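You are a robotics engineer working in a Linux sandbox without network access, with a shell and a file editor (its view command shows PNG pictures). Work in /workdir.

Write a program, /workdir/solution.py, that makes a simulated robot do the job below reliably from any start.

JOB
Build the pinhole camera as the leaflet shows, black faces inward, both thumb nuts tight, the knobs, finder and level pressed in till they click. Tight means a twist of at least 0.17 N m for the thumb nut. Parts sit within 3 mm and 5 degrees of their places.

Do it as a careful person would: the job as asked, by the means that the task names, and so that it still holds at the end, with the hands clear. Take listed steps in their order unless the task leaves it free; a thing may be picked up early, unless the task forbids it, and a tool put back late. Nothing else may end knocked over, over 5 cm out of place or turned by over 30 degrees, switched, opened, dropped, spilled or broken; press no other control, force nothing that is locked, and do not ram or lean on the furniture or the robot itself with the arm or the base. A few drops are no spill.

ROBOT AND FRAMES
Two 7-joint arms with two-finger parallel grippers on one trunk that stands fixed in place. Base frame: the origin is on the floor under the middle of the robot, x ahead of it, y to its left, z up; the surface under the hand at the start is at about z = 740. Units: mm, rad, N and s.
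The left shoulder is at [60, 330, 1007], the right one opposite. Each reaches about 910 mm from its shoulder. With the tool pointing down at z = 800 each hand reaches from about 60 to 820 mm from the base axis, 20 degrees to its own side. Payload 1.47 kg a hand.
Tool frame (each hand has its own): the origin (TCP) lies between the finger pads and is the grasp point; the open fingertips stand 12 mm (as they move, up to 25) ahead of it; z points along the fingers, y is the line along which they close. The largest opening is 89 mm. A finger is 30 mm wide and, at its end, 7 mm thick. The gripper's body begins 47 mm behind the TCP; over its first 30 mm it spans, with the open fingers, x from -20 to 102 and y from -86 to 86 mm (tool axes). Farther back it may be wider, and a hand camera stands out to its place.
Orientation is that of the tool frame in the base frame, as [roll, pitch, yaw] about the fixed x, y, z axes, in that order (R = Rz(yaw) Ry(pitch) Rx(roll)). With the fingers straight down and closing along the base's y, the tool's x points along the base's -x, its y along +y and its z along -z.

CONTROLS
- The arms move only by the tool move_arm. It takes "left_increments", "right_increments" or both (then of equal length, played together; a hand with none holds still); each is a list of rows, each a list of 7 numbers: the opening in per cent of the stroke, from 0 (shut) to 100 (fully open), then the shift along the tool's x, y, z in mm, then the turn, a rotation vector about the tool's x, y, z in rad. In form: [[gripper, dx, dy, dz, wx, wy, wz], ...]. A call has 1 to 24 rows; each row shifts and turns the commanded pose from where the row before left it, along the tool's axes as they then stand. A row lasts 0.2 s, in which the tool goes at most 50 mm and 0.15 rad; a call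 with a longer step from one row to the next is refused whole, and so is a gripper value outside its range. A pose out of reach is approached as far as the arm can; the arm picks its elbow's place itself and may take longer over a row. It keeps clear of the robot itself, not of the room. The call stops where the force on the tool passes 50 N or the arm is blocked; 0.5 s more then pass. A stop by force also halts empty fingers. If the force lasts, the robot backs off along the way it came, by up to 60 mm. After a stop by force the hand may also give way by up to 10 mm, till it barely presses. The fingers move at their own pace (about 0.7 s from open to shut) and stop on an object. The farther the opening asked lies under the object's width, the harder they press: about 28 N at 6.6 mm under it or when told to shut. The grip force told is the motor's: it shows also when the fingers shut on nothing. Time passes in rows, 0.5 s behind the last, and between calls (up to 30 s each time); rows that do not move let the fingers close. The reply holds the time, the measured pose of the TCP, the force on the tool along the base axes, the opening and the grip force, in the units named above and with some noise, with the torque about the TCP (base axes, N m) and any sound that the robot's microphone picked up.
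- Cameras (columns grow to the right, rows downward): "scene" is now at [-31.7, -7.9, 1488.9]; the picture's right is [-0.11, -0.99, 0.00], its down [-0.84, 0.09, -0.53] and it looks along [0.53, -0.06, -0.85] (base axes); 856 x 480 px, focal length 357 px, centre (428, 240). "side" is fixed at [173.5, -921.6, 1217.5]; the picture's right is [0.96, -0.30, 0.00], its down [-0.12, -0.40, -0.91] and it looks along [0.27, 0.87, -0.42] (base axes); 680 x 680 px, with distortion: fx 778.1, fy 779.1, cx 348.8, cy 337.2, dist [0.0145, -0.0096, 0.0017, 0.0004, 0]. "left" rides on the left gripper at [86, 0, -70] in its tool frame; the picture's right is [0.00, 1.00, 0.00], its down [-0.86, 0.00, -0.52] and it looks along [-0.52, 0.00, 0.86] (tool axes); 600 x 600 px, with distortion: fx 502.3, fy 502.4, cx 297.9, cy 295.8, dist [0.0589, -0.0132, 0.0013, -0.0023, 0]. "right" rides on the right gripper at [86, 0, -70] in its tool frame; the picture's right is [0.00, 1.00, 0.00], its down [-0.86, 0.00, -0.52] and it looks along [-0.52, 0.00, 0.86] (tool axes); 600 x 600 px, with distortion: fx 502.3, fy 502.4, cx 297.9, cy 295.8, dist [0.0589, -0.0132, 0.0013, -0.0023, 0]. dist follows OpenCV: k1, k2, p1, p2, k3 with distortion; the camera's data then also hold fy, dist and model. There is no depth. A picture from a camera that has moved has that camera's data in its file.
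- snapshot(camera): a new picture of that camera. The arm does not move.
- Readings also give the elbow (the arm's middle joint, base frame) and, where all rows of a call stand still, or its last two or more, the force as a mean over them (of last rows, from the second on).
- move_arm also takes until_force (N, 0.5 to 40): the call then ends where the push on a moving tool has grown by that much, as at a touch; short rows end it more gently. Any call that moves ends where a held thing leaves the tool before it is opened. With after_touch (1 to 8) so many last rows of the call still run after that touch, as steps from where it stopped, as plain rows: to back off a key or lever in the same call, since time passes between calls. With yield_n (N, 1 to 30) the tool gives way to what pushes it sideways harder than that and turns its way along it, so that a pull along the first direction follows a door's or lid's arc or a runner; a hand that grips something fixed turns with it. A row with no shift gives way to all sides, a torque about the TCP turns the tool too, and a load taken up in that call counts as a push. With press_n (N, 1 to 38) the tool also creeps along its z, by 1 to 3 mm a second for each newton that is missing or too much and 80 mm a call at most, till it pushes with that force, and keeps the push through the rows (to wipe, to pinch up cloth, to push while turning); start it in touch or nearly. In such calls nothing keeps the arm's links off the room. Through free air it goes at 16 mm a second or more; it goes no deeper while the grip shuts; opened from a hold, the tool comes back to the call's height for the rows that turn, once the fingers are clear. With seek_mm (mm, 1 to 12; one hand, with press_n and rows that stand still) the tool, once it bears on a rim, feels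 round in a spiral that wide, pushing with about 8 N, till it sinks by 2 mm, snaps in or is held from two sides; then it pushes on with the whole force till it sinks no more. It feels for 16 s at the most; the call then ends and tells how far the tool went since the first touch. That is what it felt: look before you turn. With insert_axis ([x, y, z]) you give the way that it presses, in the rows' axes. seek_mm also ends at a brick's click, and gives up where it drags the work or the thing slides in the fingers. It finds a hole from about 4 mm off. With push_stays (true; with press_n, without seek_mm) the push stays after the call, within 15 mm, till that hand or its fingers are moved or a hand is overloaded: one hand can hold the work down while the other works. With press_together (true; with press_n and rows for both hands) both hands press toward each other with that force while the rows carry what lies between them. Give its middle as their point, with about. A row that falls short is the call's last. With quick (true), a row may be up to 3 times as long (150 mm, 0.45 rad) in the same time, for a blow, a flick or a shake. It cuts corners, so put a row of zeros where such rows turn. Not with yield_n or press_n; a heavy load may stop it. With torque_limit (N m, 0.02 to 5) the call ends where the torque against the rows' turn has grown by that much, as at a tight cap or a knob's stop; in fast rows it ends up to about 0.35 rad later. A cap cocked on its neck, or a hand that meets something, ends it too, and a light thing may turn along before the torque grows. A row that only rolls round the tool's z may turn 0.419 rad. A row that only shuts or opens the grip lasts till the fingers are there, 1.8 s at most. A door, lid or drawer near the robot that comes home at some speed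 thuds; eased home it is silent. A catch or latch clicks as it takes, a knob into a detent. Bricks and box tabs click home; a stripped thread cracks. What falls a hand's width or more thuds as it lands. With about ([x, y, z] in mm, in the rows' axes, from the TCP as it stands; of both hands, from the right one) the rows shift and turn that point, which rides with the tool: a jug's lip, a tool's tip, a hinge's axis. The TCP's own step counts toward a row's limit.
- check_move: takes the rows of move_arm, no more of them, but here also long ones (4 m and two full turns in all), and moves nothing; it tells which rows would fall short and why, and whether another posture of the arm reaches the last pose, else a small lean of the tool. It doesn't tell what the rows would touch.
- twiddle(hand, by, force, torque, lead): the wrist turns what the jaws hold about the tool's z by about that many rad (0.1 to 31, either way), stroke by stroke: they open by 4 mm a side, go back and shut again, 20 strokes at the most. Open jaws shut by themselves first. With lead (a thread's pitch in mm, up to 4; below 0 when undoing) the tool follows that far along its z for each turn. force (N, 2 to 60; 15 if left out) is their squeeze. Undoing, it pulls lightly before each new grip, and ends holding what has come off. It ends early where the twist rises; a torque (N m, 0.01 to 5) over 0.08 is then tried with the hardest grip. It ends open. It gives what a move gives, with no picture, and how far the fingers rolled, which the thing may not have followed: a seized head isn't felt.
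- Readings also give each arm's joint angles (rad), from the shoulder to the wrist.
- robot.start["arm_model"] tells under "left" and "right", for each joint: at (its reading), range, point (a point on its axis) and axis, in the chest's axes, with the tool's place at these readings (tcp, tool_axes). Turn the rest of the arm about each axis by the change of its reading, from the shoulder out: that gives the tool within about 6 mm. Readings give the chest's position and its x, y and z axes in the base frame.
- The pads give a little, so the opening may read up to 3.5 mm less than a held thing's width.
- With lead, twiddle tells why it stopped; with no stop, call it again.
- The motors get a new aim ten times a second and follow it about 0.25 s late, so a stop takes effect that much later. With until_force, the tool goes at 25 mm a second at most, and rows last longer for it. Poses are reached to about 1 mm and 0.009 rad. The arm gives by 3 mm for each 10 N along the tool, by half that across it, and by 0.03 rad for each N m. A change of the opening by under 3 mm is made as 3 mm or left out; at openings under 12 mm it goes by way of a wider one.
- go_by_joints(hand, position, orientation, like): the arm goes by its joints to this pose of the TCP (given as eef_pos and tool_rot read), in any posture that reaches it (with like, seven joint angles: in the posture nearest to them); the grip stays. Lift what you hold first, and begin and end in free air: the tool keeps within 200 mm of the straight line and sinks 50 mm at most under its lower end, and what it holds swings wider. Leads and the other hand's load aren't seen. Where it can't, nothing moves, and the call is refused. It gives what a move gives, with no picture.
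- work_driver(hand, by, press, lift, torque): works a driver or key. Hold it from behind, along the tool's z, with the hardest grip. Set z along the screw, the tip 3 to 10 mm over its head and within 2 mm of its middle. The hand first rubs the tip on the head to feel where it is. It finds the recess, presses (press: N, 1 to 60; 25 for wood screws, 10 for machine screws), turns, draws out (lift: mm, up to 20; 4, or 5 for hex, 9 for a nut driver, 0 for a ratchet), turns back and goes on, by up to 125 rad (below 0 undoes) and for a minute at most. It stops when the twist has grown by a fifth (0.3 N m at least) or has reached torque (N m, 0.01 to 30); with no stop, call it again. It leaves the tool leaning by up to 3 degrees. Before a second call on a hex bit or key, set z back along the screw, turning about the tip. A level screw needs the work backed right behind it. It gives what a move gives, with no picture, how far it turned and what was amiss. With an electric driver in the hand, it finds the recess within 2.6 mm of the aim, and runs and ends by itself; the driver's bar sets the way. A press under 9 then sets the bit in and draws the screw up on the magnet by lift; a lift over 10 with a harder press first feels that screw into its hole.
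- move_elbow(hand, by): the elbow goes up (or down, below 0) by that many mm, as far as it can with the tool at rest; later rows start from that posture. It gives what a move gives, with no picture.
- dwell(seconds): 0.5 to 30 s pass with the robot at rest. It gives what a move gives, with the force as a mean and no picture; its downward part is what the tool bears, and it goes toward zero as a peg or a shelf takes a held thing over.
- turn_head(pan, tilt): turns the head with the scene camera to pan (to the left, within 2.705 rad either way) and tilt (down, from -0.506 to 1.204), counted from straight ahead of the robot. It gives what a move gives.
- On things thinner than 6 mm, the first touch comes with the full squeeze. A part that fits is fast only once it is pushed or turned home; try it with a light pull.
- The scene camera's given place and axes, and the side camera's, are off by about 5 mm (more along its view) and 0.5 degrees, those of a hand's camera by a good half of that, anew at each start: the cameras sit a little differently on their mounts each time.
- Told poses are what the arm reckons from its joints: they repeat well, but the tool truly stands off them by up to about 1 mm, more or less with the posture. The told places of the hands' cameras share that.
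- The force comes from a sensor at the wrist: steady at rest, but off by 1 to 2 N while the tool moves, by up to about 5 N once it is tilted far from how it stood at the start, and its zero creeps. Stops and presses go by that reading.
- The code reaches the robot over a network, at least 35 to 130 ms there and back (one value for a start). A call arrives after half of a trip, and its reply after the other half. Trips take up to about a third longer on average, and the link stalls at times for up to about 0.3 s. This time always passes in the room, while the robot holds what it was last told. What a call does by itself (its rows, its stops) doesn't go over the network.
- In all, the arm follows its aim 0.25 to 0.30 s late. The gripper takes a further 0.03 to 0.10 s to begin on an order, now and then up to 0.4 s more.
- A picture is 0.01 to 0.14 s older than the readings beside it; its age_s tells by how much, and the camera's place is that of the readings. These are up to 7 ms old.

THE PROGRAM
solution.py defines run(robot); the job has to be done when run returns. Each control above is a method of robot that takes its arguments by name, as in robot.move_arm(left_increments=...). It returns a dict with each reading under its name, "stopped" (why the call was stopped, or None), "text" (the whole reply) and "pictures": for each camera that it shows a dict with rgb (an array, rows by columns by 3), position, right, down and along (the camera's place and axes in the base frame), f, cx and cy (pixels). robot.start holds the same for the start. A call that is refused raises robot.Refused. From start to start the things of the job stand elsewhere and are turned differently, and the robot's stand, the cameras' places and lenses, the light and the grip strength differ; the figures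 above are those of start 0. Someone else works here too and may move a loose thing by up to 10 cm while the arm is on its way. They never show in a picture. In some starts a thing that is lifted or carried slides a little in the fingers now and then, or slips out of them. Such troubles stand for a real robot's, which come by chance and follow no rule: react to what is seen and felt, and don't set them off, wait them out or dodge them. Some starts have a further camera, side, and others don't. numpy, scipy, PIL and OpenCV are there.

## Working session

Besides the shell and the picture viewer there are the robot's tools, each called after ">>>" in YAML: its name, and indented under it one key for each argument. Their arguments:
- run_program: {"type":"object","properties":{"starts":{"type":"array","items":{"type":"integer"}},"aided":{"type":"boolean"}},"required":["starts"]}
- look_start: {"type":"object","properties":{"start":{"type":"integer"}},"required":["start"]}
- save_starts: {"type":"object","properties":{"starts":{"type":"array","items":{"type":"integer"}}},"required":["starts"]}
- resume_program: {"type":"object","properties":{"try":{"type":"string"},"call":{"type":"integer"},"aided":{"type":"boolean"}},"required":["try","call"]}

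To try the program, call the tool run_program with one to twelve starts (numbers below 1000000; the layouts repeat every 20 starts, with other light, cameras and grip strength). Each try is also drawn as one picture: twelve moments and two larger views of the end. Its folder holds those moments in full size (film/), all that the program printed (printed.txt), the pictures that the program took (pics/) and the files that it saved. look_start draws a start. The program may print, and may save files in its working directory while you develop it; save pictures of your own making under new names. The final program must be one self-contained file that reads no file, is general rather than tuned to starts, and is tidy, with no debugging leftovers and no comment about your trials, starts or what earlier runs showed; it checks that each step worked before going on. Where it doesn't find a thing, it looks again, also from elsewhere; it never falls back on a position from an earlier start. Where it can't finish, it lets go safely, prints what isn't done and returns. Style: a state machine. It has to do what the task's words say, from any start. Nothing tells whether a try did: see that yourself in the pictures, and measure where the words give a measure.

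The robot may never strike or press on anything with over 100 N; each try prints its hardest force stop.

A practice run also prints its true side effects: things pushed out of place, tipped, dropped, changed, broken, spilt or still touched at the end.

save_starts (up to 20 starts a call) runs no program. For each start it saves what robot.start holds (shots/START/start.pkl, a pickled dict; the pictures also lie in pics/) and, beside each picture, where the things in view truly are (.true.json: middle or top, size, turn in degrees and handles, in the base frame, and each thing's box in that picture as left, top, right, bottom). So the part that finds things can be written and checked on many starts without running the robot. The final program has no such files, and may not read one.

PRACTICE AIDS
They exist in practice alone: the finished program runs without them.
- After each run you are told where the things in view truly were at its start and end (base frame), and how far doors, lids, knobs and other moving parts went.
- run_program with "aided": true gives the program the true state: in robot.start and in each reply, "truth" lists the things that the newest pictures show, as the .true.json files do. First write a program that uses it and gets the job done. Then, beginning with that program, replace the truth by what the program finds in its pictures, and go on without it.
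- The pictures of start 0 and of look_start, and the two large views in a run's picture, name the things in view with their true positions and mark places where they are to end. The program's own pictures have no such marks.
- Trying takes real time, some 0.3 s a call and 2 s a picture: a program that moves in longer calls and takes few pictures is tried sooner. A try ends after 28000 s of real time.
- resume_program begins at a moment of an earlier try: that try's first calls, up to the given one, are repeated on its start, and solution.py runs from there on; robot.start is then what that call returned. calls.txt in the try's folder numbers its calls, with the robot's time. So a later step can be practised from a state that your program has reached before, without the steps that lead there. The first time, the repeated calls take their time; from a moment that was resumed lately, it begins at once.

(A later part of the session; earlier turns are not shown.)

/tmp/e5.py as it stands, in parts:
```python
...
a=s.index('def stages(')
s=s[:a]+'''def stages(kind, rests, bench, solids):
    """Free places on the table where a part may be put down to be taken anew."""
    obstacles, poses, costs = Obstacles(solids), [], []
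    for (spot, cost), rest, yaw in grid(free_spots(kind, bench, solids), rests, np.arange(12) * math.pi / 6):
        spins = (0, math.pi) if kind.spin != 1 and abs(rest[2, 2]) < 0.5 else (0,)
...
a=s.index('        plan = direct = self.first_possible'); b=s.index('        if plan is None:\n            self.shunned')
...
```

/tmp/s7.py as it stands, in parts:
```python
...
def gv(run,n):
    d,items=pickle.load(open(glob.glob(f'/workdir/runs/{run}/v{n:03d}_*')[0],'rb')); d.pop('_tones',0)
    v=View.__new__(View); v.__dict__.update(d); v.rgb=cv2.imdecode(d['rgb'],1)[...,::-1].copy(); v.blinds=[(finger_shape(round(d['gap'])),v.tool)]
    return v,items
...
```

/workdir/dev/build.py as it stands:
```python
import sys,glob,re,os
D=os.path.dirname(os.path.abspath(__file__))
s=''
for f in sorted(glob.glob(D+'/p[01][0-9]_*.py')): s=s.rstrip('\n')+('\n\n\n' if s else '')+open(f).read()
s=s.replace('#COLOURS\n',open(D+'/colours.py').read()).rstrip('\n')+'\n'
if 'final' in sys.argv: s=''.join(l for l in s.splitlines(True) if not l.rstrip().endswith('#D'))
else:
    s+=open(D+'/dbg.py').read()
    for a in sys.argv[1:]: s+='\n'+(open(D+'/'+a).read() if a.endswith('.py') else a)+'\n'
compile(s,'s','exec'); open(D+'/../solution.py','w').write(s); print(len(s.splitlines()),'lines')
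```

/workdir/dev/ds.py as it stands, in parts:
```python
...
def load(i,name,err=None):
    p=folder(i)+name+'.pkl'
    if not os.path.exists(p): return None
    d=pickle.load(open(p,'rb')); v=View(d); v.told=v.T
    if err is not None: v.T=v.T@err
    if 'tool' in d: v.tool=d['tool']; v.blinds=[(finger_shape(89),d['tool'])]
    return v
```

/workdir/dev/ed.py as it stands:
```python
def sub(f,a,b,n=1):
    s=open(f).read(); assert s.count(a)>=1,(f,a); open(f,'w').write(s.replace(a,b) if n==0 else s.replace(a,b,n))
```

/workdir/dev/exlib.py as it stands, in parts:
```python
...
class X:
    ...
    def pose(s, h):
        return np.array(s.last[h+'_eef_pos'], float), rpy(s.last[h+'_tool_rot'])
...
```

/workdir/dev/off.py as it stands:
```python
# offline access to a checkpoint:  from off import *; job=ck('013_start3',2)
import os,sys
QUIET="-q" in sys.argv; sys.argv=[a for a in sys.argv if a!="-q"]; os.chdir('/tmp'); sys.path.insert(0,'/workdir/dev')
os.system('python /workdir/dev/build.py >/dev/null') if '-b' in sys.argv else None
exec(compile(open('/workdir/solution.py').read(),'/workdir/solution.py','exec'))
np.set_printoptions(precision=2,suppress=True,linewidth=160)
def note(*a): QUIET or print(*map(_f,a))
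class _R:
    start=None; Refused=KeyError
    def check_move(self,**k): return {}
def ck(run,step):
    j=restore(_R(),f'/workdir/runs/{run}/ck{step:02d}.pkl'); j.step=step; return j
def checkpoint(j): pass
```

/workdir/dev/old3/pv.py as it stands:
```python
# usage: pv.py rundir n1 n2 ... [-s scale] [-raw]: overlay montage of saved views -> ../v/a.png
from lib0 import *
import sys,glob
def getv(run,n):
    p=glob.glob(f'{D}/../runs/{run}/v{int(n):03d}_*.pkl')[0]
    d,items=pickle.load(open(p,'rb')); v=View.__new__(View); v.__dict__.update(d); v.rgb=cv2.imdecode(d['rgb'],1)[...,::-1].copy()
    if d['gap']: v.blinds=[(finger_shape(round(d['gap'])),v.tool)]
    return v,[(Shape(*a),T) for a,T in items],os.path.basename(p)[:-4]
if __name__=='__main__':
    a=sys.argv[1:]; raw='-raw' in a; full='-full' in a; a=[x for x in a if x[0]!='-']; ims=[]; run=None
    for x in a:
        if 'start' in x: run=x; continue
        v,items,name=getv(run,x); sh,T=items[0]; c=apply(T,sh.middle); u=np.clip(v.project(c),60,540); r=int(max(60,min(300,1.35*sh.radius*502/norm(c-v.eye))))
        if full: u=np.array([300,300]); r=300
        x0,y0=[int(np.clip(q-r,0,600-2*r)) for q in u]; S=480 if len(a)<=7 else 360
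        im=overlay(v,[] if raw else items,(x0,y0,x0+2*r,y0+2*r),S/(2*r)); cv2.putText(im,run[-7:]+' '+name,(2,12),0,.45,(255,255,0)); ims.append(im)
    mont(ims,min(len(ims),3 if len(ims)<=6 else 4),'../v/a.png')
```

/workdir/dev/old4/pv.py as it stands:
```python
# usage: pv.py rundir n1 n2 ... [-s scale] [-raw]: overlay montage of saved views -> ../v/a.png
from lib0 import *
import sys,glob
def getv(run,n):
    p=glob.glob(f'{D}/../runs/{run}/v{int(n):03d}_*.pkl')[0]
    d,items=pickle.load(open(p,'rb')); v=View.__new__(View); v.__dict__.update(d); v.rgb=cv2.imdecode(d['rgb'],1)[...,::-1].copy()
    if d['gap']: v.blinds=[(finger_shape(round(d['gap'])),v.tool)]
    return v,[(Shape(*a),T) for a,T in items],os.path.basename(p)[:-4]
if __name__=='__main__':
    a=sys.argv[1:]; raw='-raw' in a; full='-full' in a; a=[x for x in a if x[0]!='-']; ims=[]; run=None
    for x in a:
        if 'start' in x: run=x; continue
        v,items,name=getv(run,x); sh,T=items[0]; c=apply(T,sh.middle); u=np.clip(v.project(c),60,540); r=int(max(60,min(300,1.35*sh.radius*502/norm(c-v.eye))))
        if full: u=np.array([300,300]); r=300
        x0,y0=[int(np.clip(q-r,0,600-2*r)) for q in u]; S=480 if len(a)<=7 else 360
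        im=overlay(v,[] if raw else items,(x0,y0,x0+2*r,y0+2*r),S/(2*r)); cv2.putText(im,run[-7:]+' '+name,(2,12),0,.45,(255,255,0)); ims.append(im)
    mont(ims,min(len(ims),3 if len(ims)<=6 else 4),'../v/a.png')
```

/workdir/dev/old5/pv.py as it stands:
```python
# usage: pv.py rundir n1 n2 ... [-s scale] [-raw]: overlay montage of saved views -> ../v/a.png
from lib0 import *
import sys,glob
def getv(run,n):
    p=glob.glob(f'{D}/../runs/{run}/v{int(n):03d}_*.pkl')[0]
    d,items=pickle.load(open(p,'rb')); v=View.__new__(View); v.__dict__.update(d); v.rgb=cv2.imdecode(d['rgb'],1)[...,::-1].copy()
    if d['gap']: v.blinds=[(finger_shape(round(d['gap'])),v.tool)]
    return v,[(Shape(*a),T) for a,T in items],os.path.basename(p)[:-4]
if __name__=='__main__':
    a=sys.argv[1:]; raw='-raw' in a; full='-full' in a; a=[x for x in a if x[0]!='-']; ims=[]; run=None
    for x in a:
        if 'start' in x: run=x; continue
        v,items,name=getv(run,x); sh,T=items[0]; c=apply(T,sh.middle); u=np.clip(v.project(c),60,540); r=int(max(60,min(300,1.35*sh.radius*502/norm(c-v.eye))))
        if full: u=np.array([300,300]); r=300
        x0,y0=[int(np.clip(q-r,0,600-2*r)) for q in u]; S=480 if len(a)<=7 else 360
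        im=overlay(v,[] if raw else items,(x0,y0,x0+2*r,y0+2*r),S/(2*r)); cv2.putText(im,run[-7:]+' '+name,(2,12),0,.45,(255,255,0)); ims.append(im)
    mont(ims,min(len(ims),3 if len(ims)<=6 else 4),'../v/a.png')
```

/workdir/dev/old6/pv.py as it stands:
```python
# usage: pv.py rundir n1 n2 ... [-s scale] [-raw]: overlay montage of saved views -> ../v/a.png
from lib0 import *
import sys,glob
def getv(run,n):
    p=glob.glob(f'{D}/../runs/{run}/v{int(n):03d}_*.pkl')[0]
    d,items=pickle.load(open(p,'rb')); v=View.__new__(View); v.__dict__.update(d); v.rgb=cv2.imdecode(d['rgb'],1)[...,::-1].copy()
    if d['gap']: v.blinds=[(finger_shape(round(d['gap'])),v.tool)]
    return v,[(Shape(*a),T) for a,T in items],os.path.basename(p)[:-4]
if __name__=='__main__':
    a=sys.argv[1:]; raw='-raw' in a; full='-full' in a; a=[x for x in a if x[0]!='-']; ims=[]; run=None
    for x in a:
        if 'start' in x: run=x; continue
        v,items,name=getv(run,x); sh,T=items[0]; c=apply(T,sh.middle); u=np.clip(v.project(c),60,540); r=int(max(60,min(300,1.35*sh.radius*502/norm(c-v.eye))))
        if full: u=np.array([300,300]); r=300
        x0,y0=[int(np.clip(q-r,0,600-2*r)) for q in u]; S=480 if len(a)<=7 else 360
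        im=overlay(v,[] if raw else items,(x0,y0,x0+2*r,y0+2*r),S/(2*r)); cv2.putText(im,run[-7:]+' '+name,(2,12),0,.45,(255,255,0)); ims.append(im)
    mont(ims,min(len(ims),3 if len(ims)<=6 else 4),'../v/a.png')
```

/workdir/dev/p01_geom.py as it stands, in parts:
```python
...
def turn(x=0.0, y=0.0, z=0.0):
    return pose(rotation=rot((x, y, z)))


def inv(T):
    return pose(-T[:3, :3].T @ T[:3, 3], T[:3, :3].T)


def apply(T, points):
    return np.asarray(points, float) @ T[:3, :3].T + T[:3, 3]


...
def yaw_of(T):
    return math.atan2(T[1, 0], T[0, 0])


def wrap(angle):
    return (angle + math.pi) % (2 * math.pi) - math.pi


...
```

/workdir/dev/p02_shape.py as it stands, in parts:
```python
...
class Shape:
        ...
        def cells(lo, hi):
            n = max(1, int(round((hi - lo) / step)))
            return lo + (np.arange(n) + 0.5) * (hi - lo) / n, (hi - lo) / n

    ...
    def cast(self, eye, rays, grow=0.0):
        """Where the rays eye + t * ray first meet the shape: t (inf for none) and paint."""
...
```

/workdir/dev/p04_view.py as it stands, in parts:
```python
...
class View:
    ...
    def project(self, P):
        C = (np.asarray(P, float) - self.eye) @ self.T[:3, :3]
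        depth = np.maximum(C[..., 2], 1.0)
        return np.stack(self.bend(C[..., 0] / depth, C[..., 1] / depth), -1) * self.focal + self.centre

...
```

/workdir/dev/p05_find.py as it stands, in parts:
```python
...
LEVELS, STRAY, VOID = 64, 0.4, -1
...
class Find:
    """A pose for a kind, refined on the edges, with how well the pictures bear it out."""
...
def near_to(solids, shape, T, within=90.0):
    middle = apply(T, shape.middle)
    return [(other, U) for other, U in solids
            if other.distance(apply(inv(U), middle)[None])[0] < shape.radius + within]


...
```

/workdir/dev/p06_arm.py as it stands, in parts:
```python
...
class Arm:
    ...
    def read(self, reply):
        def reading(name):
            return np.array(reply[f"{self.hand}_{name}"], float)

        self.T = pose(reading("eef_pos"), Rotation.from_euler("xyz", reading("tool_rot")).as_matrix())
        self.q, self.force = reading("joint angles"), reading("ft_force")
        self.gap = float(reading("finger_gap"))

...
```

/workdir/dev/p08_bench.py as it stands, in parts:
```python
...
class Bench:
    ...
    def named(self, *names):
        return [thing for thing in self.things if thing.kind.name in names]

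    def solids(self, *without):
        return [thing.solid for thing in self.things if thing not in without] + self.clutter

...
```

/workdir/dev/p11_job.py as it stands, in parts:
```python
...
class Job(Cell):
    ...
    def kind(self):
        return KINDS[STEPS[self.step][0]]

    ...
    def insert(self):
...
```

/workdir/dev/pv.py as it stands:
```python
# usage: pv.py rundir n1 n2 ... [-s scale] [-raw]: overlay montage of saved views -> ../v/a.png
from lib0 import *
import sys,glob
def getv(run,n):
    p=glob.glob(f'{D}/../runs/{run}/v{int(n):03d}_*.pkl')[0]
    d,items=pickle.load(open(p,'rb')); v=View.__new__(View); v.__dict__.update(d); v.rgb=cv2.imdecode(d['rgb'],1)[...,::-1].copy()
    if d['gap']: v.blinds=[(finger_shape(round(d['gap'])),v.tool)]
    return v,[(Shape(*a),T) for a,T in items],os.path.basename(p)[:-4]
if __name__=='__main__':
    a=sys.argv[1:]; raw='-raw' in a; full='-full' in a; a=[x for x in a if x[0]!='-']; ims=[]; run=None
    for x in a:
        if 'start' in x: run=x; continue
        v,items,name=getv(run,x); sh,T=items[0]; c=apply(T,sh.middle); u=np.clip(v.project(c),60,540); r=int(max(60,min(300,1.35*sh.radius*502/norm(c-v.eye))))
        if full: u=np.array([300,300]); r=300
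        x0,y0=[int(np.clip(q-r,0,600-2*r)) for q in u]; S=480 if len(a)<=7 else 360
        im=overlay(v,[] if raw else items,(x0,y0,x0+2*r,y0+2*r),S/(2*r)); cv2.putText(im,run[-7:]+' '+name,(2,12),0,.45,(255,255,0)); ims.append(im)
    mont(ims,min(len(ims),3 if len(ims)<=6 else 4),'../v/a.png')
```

```bash
cd /workdir/dev; sed -n '1,263p' p05_find.py
```

```text
# ---------------------------------------------------------------- finding things by colour

#COLOURS
LEVELS, STRAY, VOID = 64, 0.4, -1


def hues(linear, mat):
    """Log ratios of red and blue to green, and log brightness, all against the mat's colour."""
    logs = np.log(linear / mat + 0.05)
    return np.stack([logs[..., 0] - logs[..., 1], logs[..., 2] - logs[..., 1], logs[..., 1]], -1)


def mat_colour(rgb):
    pixels = LINEAR[rgb[::4, ::4]].reshape(-1, 3)
    r, g, b = pixels.T
    green = (g > 1.25 * r) & (g > 1.05 * b) & (g > 0.02)
    return np.median(pixels[green], 0) if green.sum() > 200 else np.array([0.10, 0.17, 0.11])


class Reading:
    """A view read by its colours, against a backdrop of the table and the things already known."""

    def __init__(self, view, table=None, solids=()):
        self.view = view
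        r, g, b = (view.rgb.astype(np.int32) * LEVELS >> 8).transpose(2, 0, 1)
        cells = (r * LEVELS + g) * LEVELS + b
        present = np.bincount(cells.ravel(), minlength=LEVELS ** 3) > 0
        self.cells = (np.cumsum(present) - 1).astype(np.uint16)[cells]
        colours = (np.column_stack(np.unravel_index(np.flatnonzero(present), (LEVELS,) * 3)) + 0.5) / LEVELS
        features = hues(colours ** 2.2, mat_colour(view.rgb))[:, None]
        self.odds = np.zeros((len(colours), len(PAINT)), np.float32)
        for name, blobs in COLOURS.items():
            share, middle, spread = np.hsplit(np.array(blobs), (1, 4))
            density = np.exp(-0.5 * (((features - middle) / spread) ** 2).sum(2)) / spread.prod(1)
            self.odds[:, PAINT[name]] = density @ share[:, 0] / STRAY
        rows, columns = np.mgrid[0:view.size[1]:2, 0:view.size[0]:2]
        self.rays = view.rays(np.stack([columns, rows], -1)).astype(np.float32)
        self.depth = (TABLE - view.eye[2]) / np.minimum(self.rays[..., 2], -1e-3)
        self.ground = (view.eye[:2] + self.rays[..., :2] * self.depth[..., None]).astype(np.float32)
        self.paint = np.zeros(self.depth.shape, np.int8)
        for shape, T in view.blinds:
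            self.cover(shape, T, VOID)
        if table is not None:
            self.keep_to(table)
        for shape, T in solids:
            self.cover(shape, T)

    def keep_to(self, table):
        self.paint[(self.paint == PAINT["mat"]) & (margin_in(table, self.ground) < 0)] = VOID

    def cover(self, shape, T, paint=None, grow=0.0):
        """Adds a solid to the backdrop."""
        corners = apply(T, list(itertools.product(*zip(shape.lo - grow, shape.hi + grow))))
        pixels = np.clip(self.view.project(corners) / 2, -4, 1e4)
        (u0, v0), (u1, v1) = np.maximum(pixels.min(0) - 3, 0).astype(int), pixels.max(0).astype(int) + 5
        for top in range(v0, min(v1, len(self.rays)), 40):
            window = np.s_[top:min(top + 40, v1), u0:u1]
            rays = self.rays[window]
            if rays.size:
                far, paints = shape.cast(apply(inv(T), self.view.eye), rays.reshape(-1, 3) @ T[:3, :3], grow)
                far, paints = far.reshape(rays.shape[:2]), paints.reshape(rays.shape[:2])
                nearer = far < self.depth[window]
                self.depth[window][nearer] = far[nearer]
                paints = np.where(paints == PAINT["print"], VOID, paints)
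                self.paint[window][nearer] = paints[nearer] if paint is None else paint

    def _gain(self, cells, paint, behind):
        own, other = self.odds[cells, paint], self.odds[cells, behind]
        return (own - other - 0.5) / (own + other + 1)

    def gains(self, paints):
        """At half size, how much better than the backdrop one of paints explains each pixel."""
        gain = np.max([self._gain(self.cells[::2, ::2], paint, self.paint) for paint in paints], 0)
        return np.where(self.paint == VOID, 0, gain).astype(np.float32)

    def unexplained(self):
        return (self.odds[self.cells[::2, ::2], self.paint] < 0.3) & (self.paint == PAINT["mat"])

    def score(self, shape, poses, thin=1, swell=1.0):
        """For each pose of a shape: the gain summed over its picture, and that picture's area.
        Steel counts only where it faces up: elsewhere it mirrors what lies around it."""
        view = self.view
        P, N, paints = (column[::thin] for column in shape.skin)
        P = shape.middle + swell * (P - shape.middle)
        local = inv(view.T) @ poses
        C = (local[:, :3, :3] @ P.T + local[:, :3, 3:]).astype(np.float32)
        eyes = -(local[:, :3, 3:].transpose(0, 2, 1) @ local[:, :3, :3])[:, 0]
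        facing = (eyes @ N.T - (N * P).sum(1)) * thin * swell ** 2
        owner, point = np.nonzero((facing > 0) & (C[:, 2] > 20))
        x, y, z = C[owner, :, point].T
        pixels = np.rint(np.stack(view.bend(x / z, y / z), -1) * view.focal + view.centre).astype(int)
        inside = view.within(pixels, 0)
        u, v = np.clip(pixels, 0, view.size - 1).T
        behind = self.paint[v // 2, u // 2]
        counts = inside & (behind != VOID) & (behind != paints[point]) & (z < self.depth[v // 2, u // 2] + 6)
        counts &= (paints[point] != PAINT["steel"]) | ((poses[:, 2, :3] @ unit(N).T)[owner, point] > 0.5)
        area = counts * facing[owner, point] * view.focal.prod() / z ** 3
        gain = self._gain(self.cells[v, u], paints[point], behind)
        return np.array([np.bincount(owner, weights, len(poses)) for weights in (gain * area, area)])


def margin_in(outline, points):
    """How far inside a convex outline points lie."""
    sides = unit(np.roll(outline, -1, 0) - outline)
    inward = np.column_stack([-sides[:, 1], sides[:, 0]]).astype(np.float32)
    return (points @ inward.T - (outline * inward).sum(1).astype(np.float32)).min(-1)


def table_outline(readings):
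    """The convex outline of the mat that the readings show."""
    points = []
    for reading in readings:
        mat = (reading.odds[reading.cells[::2, ::2], PAINT["mat"]] > 20) & (reading.paint != VOID)
        mat = cv2.morphologyEx(mat.astype(np.uint8), cv2.MORPH_OPEN, np.ones((5, 5), np.uint8))
        points.append(reading.ground[(mat > 0) & (np.abs(reading.ground) < 1500).all(2)])
    hull = cv2.convexHull(np.vstack(points))
    return cv2.approxPolyDP(hull, 6, True)[:, 0].astype(float)


def seeds(kind, readings, count, floor):
    """The likeliest places for a kind's middle, by its tints."""
    found = []
    size = np.sort(kind.shape.hi - kind.shape.lo)
    height = kind.shape.lowest(kind.rests[0]) + kind.rests[0][2] @ kind.shape.middle
    for reading in readings:
        scale = reading.view.focal[0] / 2 / np.median(reading.depth)
        sigma = max(0.8, 0.2 * math.sqrt(size[1] * size[2]) * scale)
        small = min(1.0, 3 / sigma)
        gain = cv2.resize(np.maximum(reading.gains(kind.tints), -0.15), None, fx=small, fy=small,
                          interpolation=cv2.INTER_AREA)
        gain = cv2.GaussianBlur(gain, (0, 0), sigma * small)
        wide = int(3 * sigma * small) | 1
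        rows, columns = np.nonzero((gain >= cv2.dilate(gain, np.ones((wide, wide), np.uint8))) & (gain > 0.04))
        pixels = (np.column_stack([columns, rows]) + 0.5) * 2 / small - 1
        cells = tuple(np.minimum(pixels, reading.view.size - 1).T[::-1].astype(int) // 2)
        behind = reading.view.eye + reading.rays[cells] * reading.depth[cells][:, None]
        under = np.minimum(floor(behind[:, :2]), behind[:, 2] + 8)
        found += zip(gain[rows, columns], reading.view.on_level(pixels, np.maximum(under, TABLE) + height))
    chosen = []
    for _, place in sorted(found, key=lambda item: -item[0]):
        if len(chosen) < count and all(norm(place - other) > 0.7 * size[1] for other in chosen):
            chosen.append(place)
    return chosen


def total_score(shape, poses, readings, thin=1, swell=1.0):
    return sum(reading.score(shape, np.asarray(poses), thin, swell) for reading in readings)


def nudge(shape, T, reading, span=16.0, count=17):
    """The shift across the line of sight that lays a shape best on its colours."""
    steps = np.linspace(-span, span, count)
    grid = np.array(list(itertools.product(steps, steps))) @ reading.view.T[:3, :2].T
    return grid[reading.score(shape, np.array([pose(d) @ T for d in grid]))[0].argmax()]


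def search(kind, readings, place, floor, keep):
    """The poses at rest about a place that explain the colours best, each with its oddness."""
    shape, turns, states, rests = kind.shape, [], [], []
    for number, rest in enumerate(kind.rests):
        on_end = abs(rest[2, 2]) > 0.99
        count = 1 if kind.spin == 0 and on_end else 16
        turns.append(pose((0, 0, shape.lowest(rest) + rest[2] @ shape.middle), rest) @ pose(-shape.middle))
        for k in range(count // 2 if kind.spin == 2 and on_end else count):
            states.append((place[0], place[1], 2 * math.pi * k / count))
            rests.append(number)
    turns, states, rests = np.array(turns), np.array(states), np.array(rests)

    def poses(states, turns):
        T = np.tile(np.eye(4), states.shape[:-1] + (1, 1))
        T[..., 0, 0] = T[..., 1, 1] = np.cos(states[..., 2])
        T[..., 1, 0], T[..., 0, 1] = np.sin(states[..., 2]), -np.sin(states[..., 2])
        T[..., :2, 3], T[..., 2, 3] = states[..., :2], floor(states[..., :2])
        return T @ turns

    moves = np.vstack([np.zeros(3), np.eye(3), -np.eye(3)]) * (0.22 * shape.radius, 0.22 * shape.radius, 0.25)
    for sweep in range(14):
        axes = poses(states, np.eye(4))[:, :3, :3]
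        trials = states[:, None] + 0.79 ** sweep * moves @ axes.transpose(0, 2, 1)
        gain = total_score(shape, poses(trials, turns[rests, None]).reshape(-1, 4, 4), readings,
                           5 if sweep < 4 else 3 if sweep < 9 else 1)[0].reshape(len(states), -1)
        states, gain = trials[np.arange(len(states)), gain.argmax(1)], gain.max(1)
        firsts, others = [], []
        for k in np.argsort(0.15 * (rests >= kind.usual) * np.abs(gain) - gain):
            kin = [j for j in firsts + others if rests[j] == rests[k]]
            if all(abs(wrap(states[k, 2] - states[j, 2])) > 0.15 for j in kin):
                (firsts if len(kin) < keep // 5 else others).append(k)
        chosen = (firsts + others)[:max(keep, int(len(states) * 0.75))]
        states, rests = states[chosen], rests[chosen]
    return list(zip(poses(states, turns[rests]), rests >= kind.usual))[:keep]


def search_edges(kind, view, place, floor, others):
    """The poses at rest, about the line of sight to a place, that lie best on the edges."""
    shape = kind.shape
    for number, rest in enumerate(kind.rests):
        centre = view.on_level(view.project(place), floor + shape.lowest(rest) + rest[2] @ shape.centroid)
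        yaws = np.arange(1 if kind.spin == 0 and abs(rest[2, 2]) > 0.99 else 24) * math.pi / 12
        tried = [snapped(shape, pose(centre, rot(yaw * UP) @ rest) @ pose(-shape.centroid), view, 5, others, count=17)
                 for yaw in yaws]
        for _, T in sorted(tried, key=lambda item: -item[0])[:4]:
            yield T, number >= kind.usual


class Find:
    """A pose for a kind, refined on the edges, with how well the pictures bear it out."""

    def __init__(self, kind, T, readings, others=(), odd=False, lean=0.002):
        shape, views = kind.shape, [reading.view for reading in readings]
        loose = max(3.0, 0.05 * shape.radius)
        self.kind, self.odd = kind, odd
        self.T, self.support, self.evidence = fit(
            shape, T, views, (loose, loose, 0.01 + 20 * lean, lean, lean, 2 * loose / shape.radius),
            others=near_to(others, shape, T), reaches=COARSE if loose > 4 else COARSE[1:])
        self.middle = apply(self.T, shape.middle)
        self.gain, self.area = total_score(shape, [self.T], readings)[:, 0]
        gain, area = total_score(shape, [self.T], readings, swell=1.35)[:, 0]
        self.purity = self.gain / max(self.area, 30)
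        self.halo = (gain - self.gain) / max(area - self.area, 30)
        self.merit = self.purity + self.support - 0.6 * max(self.halo + 0.4, 0)


def near_to(solids, shape, T, within=90.0):
    middle = apply(T, shape.middle)
    return [(other, U) for other, U in solids
            if other.distance(apply(inv(U), middle)[None])[0] < shape.radius + within]


def best_of(finds):
    """Of several readings of one thing, that which explains most."""
    area, evidence = max(find.area for find in finds) + 1, max(max(find.evidence for find in finds), 5)
    return max(finds, key=lambda find: find.gain / area + find.support + 0.25 * find.evidence / evidence
               - 0.1 * find.odd)


def told_apart(first, second, views, others):
    """Of two finds that look much alike, that whose own edges, which the other lacks, are seen."""
    if abs(first.merit - second.merit) > 0.25:
        return best_of([first, second])
    reach, width = (3, 1.5) if first.kind.spin else (4, 7.0)
    finds, shares = (first, second), [0.0, 0.0]
    for view in views:
        tracks = [Track(view, find.kind.shape, find.T, others, reach) for find in finds]
        for k in (0, 1) if all(len(track.P) for track in tracks) else ():
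            own = np.linalg.norm(tracks[k].pixels[:, None] - tracks[1 - k].pixels, axis=2).min(1) > reach + 2
            shares[k] += (tracks[k].match(finds[k].T, width)[2][own] - 0.3).sum()
    note("told apart", shares)  #D
    return second if shares[1] > shares[0] else first


def clutter_in(reading):
    """Round stand-ins for the large things in a picture that nothing known explains."""
    cell, corner = 4.0, np.array([0.0, -1000.0])
    rows, columns = np.mgrid[0:300, 0:500]
    ground = np.dstack([corner[0] + cell * rows, corner[1] + cell * columns, np.full(rows.shape, TABLE)])
    seen = cv2.remap(reading.unexplained().astype(np.uint8),
                     (reading.view.project(ground) / 2).astype(np.float32), None, cv2.INTER_NEAREST)
    large = cv2.morphologyEx(seen, cv2.MORPH_OPEN, cv2.getStructuringElement(cv2.MORPH_ELLIPSE, (11, 11)))
    for outline in cv2.findContours(large, cv2.RETR_EXTERNAL, cv2.CHAIN_APPROX_SIMPLE)[0]:
        (column, row), radius = cv2.minEnclosingCircle(outline)
        yield corner + cell * np.array([row, column]), cell * radius
```

```bash
cd /workdir/dev; sed -n '1,206p' p08_bench.py
```

```text
# ---------------------------------------------------------------- what is on the table

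LOOSE = ("front panel", "end block", "film roll", "finder", "level", "thumb nut", "knob")
SMALL = ("finder", "level", "thumb nut", "knob")
FOUND, SURE, CLEAR = 0.65, 0.9, 1.15


def level(T):
    """A pose set flat on the table."""
    return pose((T[0, 3], T[1, 3], TABLE), rot((0, 0, yaw_of(T))))


def loaded(holder):
    """A holder together with the parts that are always in it."""
    parts = [(KINDS[name].shape, slot) for name, slot in SLOTS[holder.name] if name not in LOOSE]
    return Kind(holder.name, joined([(holder.shape, np.eye(4))] + parts), "pine")


@functools.lru_cache(maxsize=8)
def assembled(steps, with_base=True):
    """The parts of some steps on their seats, as one shape in the base's frame."""
    parts = [(KINDS[STEPS[step][0]].shape, STEPS[step][1]) for step in steps]
    return joined([(KINDS["base"].shape, np.eye(4))] * with_base + parts)


def spun_like(kind, T, model):
    """A round part's pose T, spun about its axis to be most like another."""
    if kind.spin:
        return T
    x = T[:3, :3].T @ model[:3, 0]
    return T @ turn(z=math.atan2(x[1], x[0]))


class Thing:
    def __init__(self, kind, T):
        self.kind, self.T, self.slotted = kind, T, False

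    @property
    def solid(self):
        return self.kind.shape, self.T

    @property
    def middle(self):
        return apply(self.T, self.kind.shape.middle)


class Bench:
    """The table, the loose things on it and the camera as far as it is built."""

    def __init__(self):
        self.table, self.things, self.clutter, self.built = None, [], [], []
        self.mistakes = []

    @property
    def base(self):
        return self.named("base")[0]

    def build(self, step):
        """Notes that a step is done: from now on its part belongs to the base."""
        self.built.append(step)
        self.base.kind = Kind("base", assembled(tuple(self.built)), "walnut black pine")

    def named(self, *names):
        return [thing for thing in self.things if thing.kind.name in names]

    def solids(self, *without):
        return [thing.solid for thing in self.things if thing not in without] + self.clutter

    def floor(self, places, without=()):
        """The height of the table, a holder or the camera's top at places (x, y)."""
        z = np.full(np.shape(places)[:-1], TABLE)
        tops = [(holder.T, holder.kind.shape.boxes[0, 1]) for holder in self.named(*SLOTS) if holder not in without]
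        if self.named("base") and self.base not in without:
            closed = any(STEPS[step][0] == "top plate" for step in self.built)
            tops.append((self.base.T, (90, 28, LID) if closed else (90, 40, DECK)))
        for T, top in tops:
            z = z + top[2] * (np.abs((places - T[:2, 3]) @ T[:2, :2]) < top[:2]).all(-1)
        return z

    def read(self, view, *without):
        return Reading(view, self.table, self.solids(*without))

    def finds(self, kind, readings, places, keep=3, without=()):
        """What is found of a kind at places, the best first."""
        found, floor = [], functools.partial(self.floor, without=without)
        for place in places:
            near = [r for r in readings if r.view.within(r.view.project(place), -kind.shape.radius)]
            if near:
                found.append(best_of([Find(kind, T, near, self.solids(*without), odd=odd)
                                      for T, odd in search(kind, near, place, floor, keep)]))
        distinct = []
        for find in sorted(found, key=lambda find: -find.merit):
            room = np.sort(kind.shape.hi - kind.shape.lo)[1] * 0.7
            if find.merit > FOUND and all(norm(find.middle - other.middle) > room for other in distinct):
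                distinct.append(find)
        return distinct

    def add(self, kind, T, readings):
        self.things.append(Thing(kind, T))
        for reading in readings:
            reading.cover(kind.shape, T, grow=1.0)
        return self.things[-1]

    def missing(self, name):
        wanted = sum(part == name for step, (part, _) in enumerate(STEPS) if step not in self.built)
        return (wanted if KINDS[name].jaws else 1) - len(self.named(name))

    def seek(self, name, readings, least=FOUND):
        """Adds the things of a kind that aren't known yet, as far as the readings show them."""
        kind, count = KINDS[name], self.missing(name)
        if count > 0:
            sought = loaded(kind) if name in SLOTS else kind
            finds = self.finds(sought, readings, seeds(kind, readings, count + 3 + len(self.mistakes), self.floor))
            if kind.jaws:
                finds = [find for find in finds if find.evidence > 0 and margin_in(self.table, find.middle[:2]) > 3]
            for find in finds:
                find.merit -= 0.35 * sum(kind is other and norm(find.middle - place) < 25
                                         for other, place in self.mistakes)
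            for find in sorted(finds, key=lambda find: -find.merit)[:count]:
                if find.merit > least:
                    note("seek", name, find.middle, find.T[2, 2], find.merit, find.purity, find.support)  #D
                    thing = self.add(kind, find.T, readings)
                    if name in SLOTS:
                        self.unpack(thing, readings)

    def seek_leaflet(self, readings):
        """Adds the leaflet, which faces the robot, by its outline in the last reading."""
        kind, view = KINDS["leaflet"], readings[-1].view
        tried = [snapped(kind.shape, pose((x, y, TABLE + 1), rot((yaw - QUARTER) * UP) @ kind.rests[0]), view, 160, count=55)
                 for x, y, _ in seeds(kind, readings, 3, self.floor) for yaw in np.linspace(-0.24, 0.24, 7)]
        finds = [Find(kind, T, readings) for _, T in sorted(tried, key=lambda item: -item[0])[:4]]
        for find in sorted(finds, key=lambda find: -find.merit)[:1]:
            note("seek leaflet", find.T[:3, 3], yaw_of(find.T), find.merit, find.purity, find.support)  #D
            if find.merit > FOUND:
                self.add(kind, find.T, readings)
                self.add(PROP, level(find.T), readings)

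    def refind(self, thing, views, thorough):
        """Finds a known thing again in close views; if thorough, however it lies and is turned."""
        kind, shape, others, view = thing.kind, thing.kind.shape, self.solids(thing), views[0]
        readings, near = [self.read(each, thing) for each in views], near_to(others, shape, thing.T)
        middle = thing.middle + nudge(shape, thing.T, readings[0], 8, 9)
        middle = view.on_level(view.project(middle), thing.middle[2])
        finds = [Find(kind, T, readings, others) for T in (thing.T, snap(shape, thing.T, view, 10, near))]
        finds.append(Find(kind, pose(middle - thing.middle) @ thing.T, readings, others, odd=True))
        if thorough and not thing.slotted:
            finds += self.finds(kind, readings, [middle], 10, (thing,))
        best = best_of(finds)
        if thorough and kind.name in SMALL:
            centre = apply(best.T, shape.centroid)
            best = best_of([best] + [Find(kind, T, readings, others, odd)
                                     for T, odd in search_edges(kind, view, centre, self.floor(centre[:2]), near)])
        if thorough and best.support < 0.75 and not thing.slotted:
            sight = (view.eye - best.middle) / (view.eye - best.middle)[2]
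            starts = [finds[-1].T] + [pose(lift * sight) @ best.T for lift in (0, 9, 18)]
            leaning = best_of([Find(kind, T, readings, others, lean=0.2) for T in starts])
            note("leaning", best.support, leaning.support, apart(best.T, leaning.T))  #D
            sunk = leaning.T[2, 3] - shape.lowest(leaning.T[:3, :3]) < TABLE - 2.5
            best = leaning if leaning.support > best.support + 0.12 and not sunk else best
        if thorough and (kind.spin == 1 or abs(best.T[2, 2]) < 0.9 and not kind.ends_alike):
            centre = apply(best.T, shape.centroid)
            about = snap(shape, pose(centre) @ turn(z=math.pi) @ pose(-centre) @ best.T, view, 6, near)
            best = told_apart(best, Find(kind, about, readings, others), views, near)
        self.doubt = best  #D
        sure = best.merit > SURE and best.evidence > 2 or best.support > (0.38 if thing.slotted else 0.7)
        return best if sure else None

    def unpack(self, holder, readings):
        """Adds the parts in a holder's slots."""
        slots = [(KINDS[name], slot) for name, slot in SLOTS[holder.kind.name]]
        holder.T = max((level(holder.T), level(holder.T) @ turn(z=math.pi)), key=lambda T: sum(
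            total_score(kind.shape, [T @ slot], readings)[0, 0] for kind, slot in slots))
        for kind, slot in slots:
            find = Find(kind, holder.T @ slot, readings, [holder.solid])
            if kind.name not in LOOSE or find.purity > -0.3 and find.support > 0.45:
                self.add(kind, holder.T @ slot, readings).slotted = True

    def survey(self, views, head, names):
        """Reads pictures from above, and one from the head, for the leaflet and the kinds named."""
        readings = [Reading(view) for view in views + [head]]
        if self.table is None:
            self.table = table_outline(readings)
        for reading in readings:
            reading.keep_to(self.table)
            for shape, T in self.solids():
                reading.cover(shape, T, grow=1.0)
        self.seek_leaflet(readings)
        for name in names:
            if name == SMALL[0] and not self.clutter:
                self.mark_clutter(readings)
            known = len(self.things)
            self.seek(name, readings[:-1])
            for thing in self.things[known:]:
                readings[-1].cover(*thing.solid, grow=10.0)

    def mark_clutter(self, readings):
        for reading in readings:
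            for place, radius in clutter_in(reading):
                if all(shape.distance(apply(inv(T), (*place, TABLE + 5))[None])[0] > 25
                       for shape, T in self.solids()):
                    shape = Shape([cyl(2 * min(radius, 60), (0, 100), "print")], step=30)
                    self.clutter.append((shape, shift(*place, TABLE)))
        for reading, solid in itertools.product(readings, self.clutter):
            reading.cover(*solid)
```

```bash
cd /workdir; cat /tmp/s7.py | head -40; ls shots/33 shots/33/pics | head -20 | tr '\n' ' '; python - <<'E'
import json,glob
d=json.load(open(glob.glob('/workdir/shots/33/pics/*scene*.true.json')[0])); print(str(d)[:500])
E
grep -n "inspect front panel.*zz -\?0.0" -A1 runs/0[12]*/log.txt | grep pic | sed 's/runs.//; s/.log.txt.*pic v/ /; s/_inspect//' | tr '\n' ','
```

```text
import sys; sys.path.insert(0,'/workdir/dev')
from off import *
import glob
def gv(run,n):
    d,items=pickle.load(open(glob.glob(f'/workdir/runs/{run}/v{n:03d}_*')[0],'rb')); d.pop('_tones',0)
    v=View.__new__(View); v.__dict__.update(d); v.rgb=cv2.imdecode(d['rgb'],1)[...,::-1].copy(); v.blinds=[(finger_shape(round(d['gap'])),v.tool)]
    return v,items
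def case(run,step,ns,T0=None,plan=True):
    print('=====',run,step); j=ck(run,step); j.within_reach=lambda p:True; b=j.bench
    vs=[gv(run,n) for n in ns]; T=vs[0][1][0][1]
    th=min(b.named(j.kind.name),key=lambda t:norm(t.T[:3,3]-T[:3,3])); th.T=T if T0 is None else T0(T); th.slotted=False; j.thing=th
    for k in range(len(vs)):
        f=b.refind(th,[v for v,_ in vs[:k+1]],True); f=b.doubt; print('found',f.middle,f.T[2,:3],f.merit,f.support)
    th.T=f.T; t=time.time()
    try: j.make_plan(); print('place',j.plan.place.part[:3,3],j.plan.place.part[2,:3])
    except Trouble as e: print('TROUBLE',e)
    print('t',time.time()-t); return j
if __name__=='__main__':
    case('024_start41',11,(66,67)); case('024_start40',11,(63,64)); case('024_start50',11,(61,)); case('024_start44',3,(25,))
    for r in ('024_start48','024_start49'):
        n=int(sorted(glob.glob(f'/workdir/runs/{r}/v*inspect*'))[-1].split('/v')[-1][:3]); case(r,8,(n,))
shots/33: pics start.pkl  shots/33/pics: 000_left.json 000_left.png 000_left.true.json 000_right.json 000_right.png 000_right.true.json 000_scene.json 000_scene.png 000_scene.true.json 000_side.json 000_side.png 000_side.true.json {'time_s': 0.0, 'things': [{'name': 'camera base', 'centre': [493.0, -57.0, 790.0], 'size': [180.0, 80.0, 101.0], 'yaw': -91.0, 'tilt': 0, 'foot_top_z': [740.0, 841.0], 'box': [419, 224, 493, 263]}, {'name': 'end block', 'centre': [341.0, -60.0, 775.0], 'size': [20.0, 66.0, 70.0], 'yaw': 174.0, 'tilt': 0, 'foot_top_z': [740.0, 810.0], 'box': [443, 284, 475, 310]}, {'name': 'light baffle', 'centre': [451.0, 383.0, 778.0], 'size': [8.0, 29.0, 68.0], 'yaw': -4.0, 'tilt': 0, 'foot_top_z': [744.0, 81
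024_start41 041,024_start41 042,024_start42 040,024_start42 041,024_start46 041,024_start47 062,024_start48 036,024_start48 037,024_start48 038,024_start48 039,024_start48 040,024_start48 041,024_start48 042,024_start48 043,024_start49 045,024_start49 046,024_start49 047,024_start49 048,024_start49 049,024_start49 050,024_start49 051,024_start51 039,024_start51 040,024_start52 041,024_start52 042,026_start53 036,026_start53 037,026_start55 037,026_start55 038,026_start55 041,026_start55 042,026_start61 039,026_start61 040,026_start61 045,026_start61 046,026_start62 038,026_start62 039,
```

```bash
cd /workdir/dev; cat > /tmp/f1.py <<'E'
import sys; sys.path.insert(0,'/workdir/dev'); sys.path.insert(0,'/tmp')
from s7 import *
import json
def truth(start):
    for f in glob.glob(f'/workdir/shots/{20+start%20}/pics/*.true.json'):
        for t in json.load(open(f))['things']:
            if t['name']=='front panel': return t
CASES=[('024_start41',(41,42)),('024_start42',(40,41)),('024_start46',(41,)),('024_start47',(62,)),('024_start48',(36,37)),('024_start48',(38,39)),('024_start49',(45,46)),('024_start49',(47,48)),('024_start51',(39,40)),('024_start52',(41,42)),('026_start53',(36,37)),('026_start55',(37,38)),('026_start61',(39,40)),('026_start62',(38,39))]
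if __name__=='__main__':
  for run,ns in CASES:
    t=truth(int(run[9:])); out=[]
    for n in ns:
        v,items=gv(run,n); T=items[0][1]; out.append((round(wrap(yaw_of(T)-math.radians(t['yaw']))*57.3),round(T[2,1])))
    print(run,t['centre'],t['yaw'],t['tilt'],apply(T,(0,0,35)),out)
E
python /tmp/f1.py -q; python pv.py 026_start53 36 37 026_start62 38 39 -raw
```

```text
024_start41 [303.0, 314.0, 749.0] 96.0 90 [303.04 314.78 749.27] [(-180, 1), (0, 1)]
024_start42 [428.0, 539.0, 749.0] 69.0 90 [427.58 538.09 749.19] [(179, 1), (0, 1)]
024_start46 [356.0, 513.0, 749.0] -18.0 90 [355.75 512.47 748.97] [(0, 1)]
024_start47 [342.0, 338.0, 749.0] -84.0 90 [341.69 337.96 748.99] [(0, 1)]
024_start48 [644.0, 417.0, 749.0] 115.0 90 [643.92 417.87 749.09] [(-180, 1), (0, 1)]
024_start48 [644.0, 417.0, 749.0] 115.0 90 [643.96 417.69 748.99] [(0, 1), (0, 1)]
024_start49 [626.0, 216.0, 749.0] 75.0 90 [626.39 216.42 749.06] [(0, 1), (0, 1)]
024_start49 [626.0, 216.0, 749.0] 75.0 90 [626.38 216.53 749.14] [(0, 1), (0, 1)]
024_start51 [374.0, 192.0, 749.0] -114.0 90 [373.85 191.64 748.85] [(0, 1), (0, 1)]
024_start52 [567.0, 82.0, 749.0] 152.0 90 [567.2   81.68 749.25] [(-1, 1), (-1, 1)]
026_start53 [353.0, 428.0, 749.0] -87.0 90 [351.87 428.29 749.02] [(0, 1), (-180, 1)]
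026_start55 [770.0, 213.0, 749.0] -95.0 90 [769.17 212.48 749.4 ] [(180, 1), (180, 1)]
026_start61 [303.0, 314.0, 749.0] 96.0 90 [304.19 314.09 748.93] [(-179, 1), (-179, 1)]
026_start62 [428.0, 539.0, 749.0] 69.0 90 [428.57 537.92 749.08] [(179, 1), (180, 1)]
```

View /workdir/v/a.png

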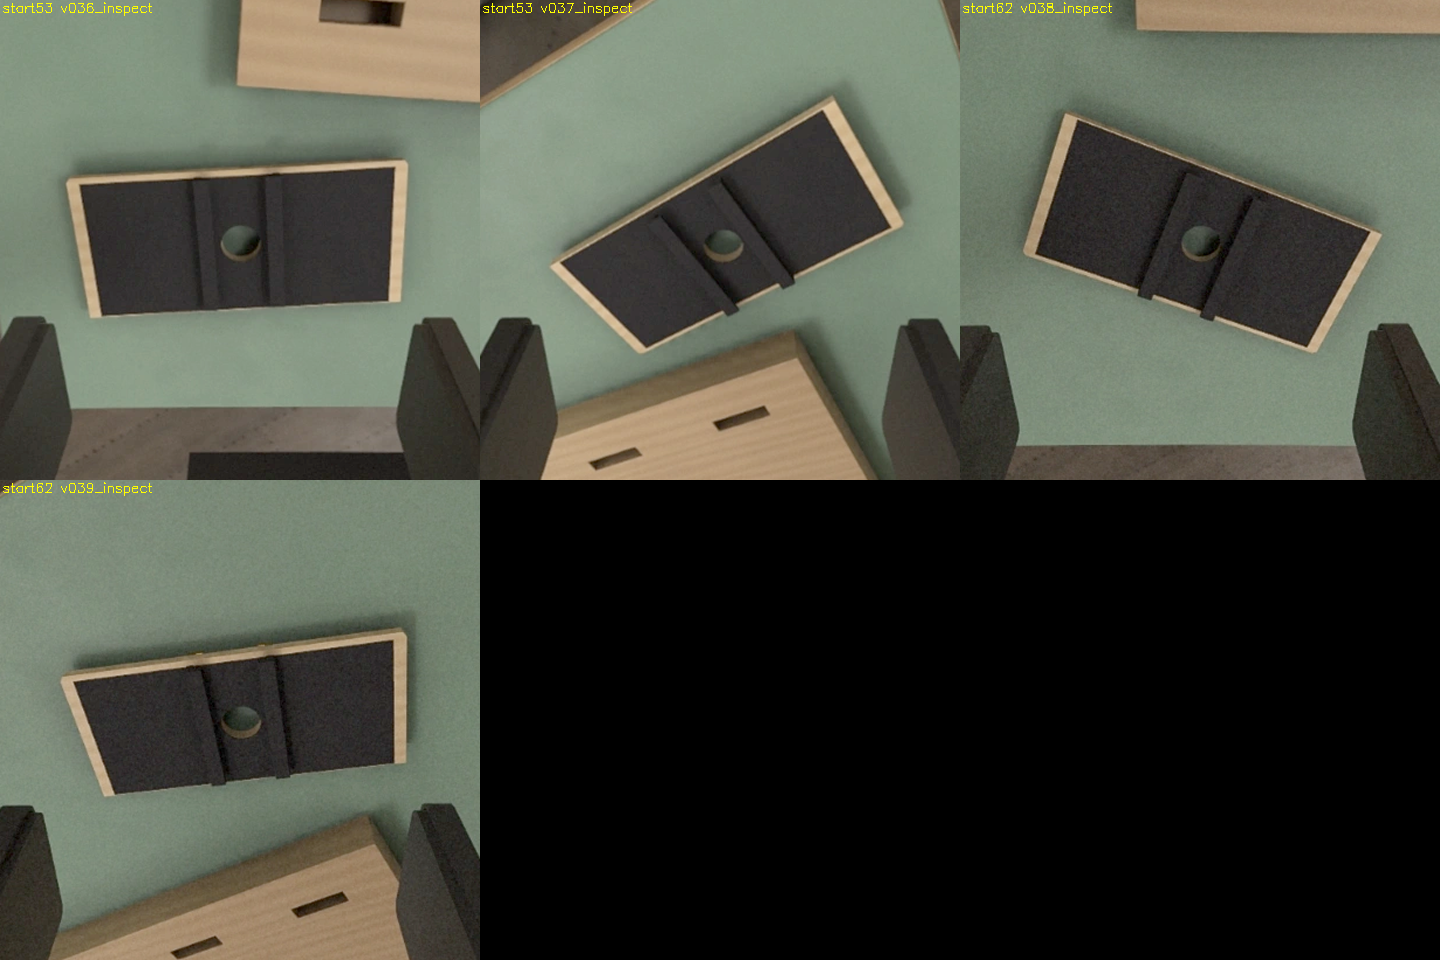

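```bash
cd /workdir/dev; python - <<'E'
from ed import sub
sub('p05_find.py','''    def score(self, shape, poses''','''    def vote(self, shape, A, B):
        """In pixels, how much better the colours bear out pose B of a shape than A, where the two differ."""
        corners = self.view.project(np.vstack([apply(T, shape.points) for T in (A, B)]))
        (u0, v0), (u1, v1) = np.clip([corners.min(0) - 3, corners.max(0) + 3], 0, self.view.size - 1).astype(int)
        v, u = np.mgrid[v0:v1 + 1, u0:u1 + 1]
        rays, behind, paints = self.view.rays(np.stack([u, v], -1)).reshape(-1, 3), self.paint[v // 2, u // 2], []
        for T in (A, B):
            far, paint = (a.reshape(u.shape) for a in shape.cast(apply(inv(T), self.view.eye), rays @ T[:3, :3]))
            paints.append(np.where(far < self.depth[v // 2, u // 2], paint, behind))
        differ = (paints[0] != paints[1]) & (behind != VOID)
        differ = cv2.morphologyEx(differ.astype(np.uint8), cv2.MORPH_OPEN, np.ones((4, 4), np.uint8)) > 0
        first, second = (self.odds[self.cells[v, u], paint][differ] for paint in paints)
        return float(((second - first) / (first + second + 1)).sum())

    def score(self, shape, poses''')
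E
python build.py; cat > /tmp/f2.py <<'E'
import sys; sys.path.insert(0,'/workdir/dev'); sys.path.insert(0,'/tmp')
from f1 import *
for run,ns in CASES:
    t=truth(int(run[9:])); out=[]; j=ck(run,8); b=j.bench; th=b.named('front panel')[0]; kind=th.kind; shape=kind.shape
    for n in ns:
        v,items=gv(run,n); T=items[0][1]; r=b.read(v,th); near=near_to(b.solids(th),shape,T)
        c=apply(T,shape.middle); F=pose(c)@turn(z=math.pi)@pose(-c)@T
        if abs(wrap(yaw_of(T)-math.radians(t['yaw'])))>1: T,F=F,T
        good,bad=Find(kind,T,[r],near),Find(kind,F,[r],near)
        t0=time.time(); out.append((round(r.vote(shape,bad.T,good.T)),round(r.vote(shape,F,T)),round(good.support-bad.support,2),round(good.purity-bad.purity,2),round(time.time()-t0,1)))
    print(run,out)
E
python /tmp/f2.py -q; grep -n "inspect thumb nut" -A1 ../runs/026_start53/log.txt | cut -c1-110 | grep -v "^--" | paste - - | cut -d: -f2- | tail -12
```

```text
2725 lines
024_start41 [(54, 11, 0.1, np.float64(0.03), 0.1), (193, 79, 0.11, np.float64(0.01), 0.1)]
024_start42 [(71, 32, 0.11, np.float64(0.03), 0.1), (148, 88, 0.1, np.float64(0.01), 0.1)]
024_start46 [(81, 5, 0.14, np.float64(-0.01), 0.1)]
024_start47 [(149, 118, 0.1, np.float64(0.02), 0.1)]
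024_start48 [(-17, 12, 0.15, np.float64(0.03), 0.1), (101, 74, 0.11, np.float64(0.0), 0.1)]
024_start48 [(92, 59, 0.19, np.float64(0.01), 0.1), (82, 59, 0.18, np.float64(0.02), 0.1)]
024_start49 [(12, -25, 0.12, np.float64(0.01), 0.1), (8, -34, 0.18, np.float64(0.01), 0.1)]
024_start49 [(9, -18, 0.19, np.float64(0.0), 0.1), (13, -21, 0.16, np.float64(0.01), 0.1)]
024_start51 [(141, 110, -0.03, np.float64(0.01), 0.1), (-21, -78, 0.13, np.float64(0.01), 0.1)]
024_start52 [(137, 108, -0.05, np.float64(0.01), 0.1), (-31, -55, 0.16, np.float64(0.01), 0.1)]
026_start53 [(159, 104, -0.03, np.float64(0.01), 0.1), (30, 39, 0.11, np.float64(0.02), 0.1)]
026_start55 [(-1, -5, 0.16, np.float64(0.01), 0.1), (9, -2, 0.11, np.float64(0.02), 0.1)]
026_start61 [(49, 0, 0.1, np.float64(0.03), 0.1), (188, 130, 0.09, np.float64(0.02), 0.1)]
026_start62 [(34, -16, 0.11, np.float64(0.03), 0.1), (160, 136, 0.1, np.float64(0.0), 0.1)]
inspect thumb nut moved [-1.3 -0.0 -0.0] 0.29 zz 1.00 merit 1.49 0.73 0.76 -1.04	820-pic v099_inspect
inspect thumb nut moved [-0.6 -0.7 0.0] 1.74 zz 1.00 merit 1.48 0.76 0.72 -1.04	859-pic v104_inspect
inspect thumb nut moved [8.2 -8.5 -4.8] 57.67 zz 1.00 merit 0.35 -0.54 0.89 -0.81	923-pic v112_inspect
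inspect thumb nut NOT FOUND [8.3 -8.7 -4.8] 57.42 zz 1.00 merit 0.04 -0.62 0.66 -0.83	926-pic v113_inspect
inspect thumb nut moved [0.3 2.1 -0.0] 12.56 zz 1.00 merit 1.49 0.72 0.77 -1.12	943-pic v120_inspect
inspect thumb nut moved [1.5 0.0 -0.0] 49.94 zz 1.00 merit 1.51 0.74 0.78 -1.23	963-pic v123_inspect
inspect thumb nut moved [1.3 1.1 0.0] 180.01 zz 1.00 merit 1.35 0.59 0.76 -1.12	1013-pic v132_inspect
inspect thumb nut moved [0.2 0.1 0.0] 3.96 zz -1.00 merit 1.23 0.63 0.60 -0.82	1016-pic v133_inspect
inspect thumb nut moved [-14.7 -9.4 -5.5] 94.15 zz 1.00 merit 1.58 0.77 0.81 -1.03	1034-pic v136_inspect
```

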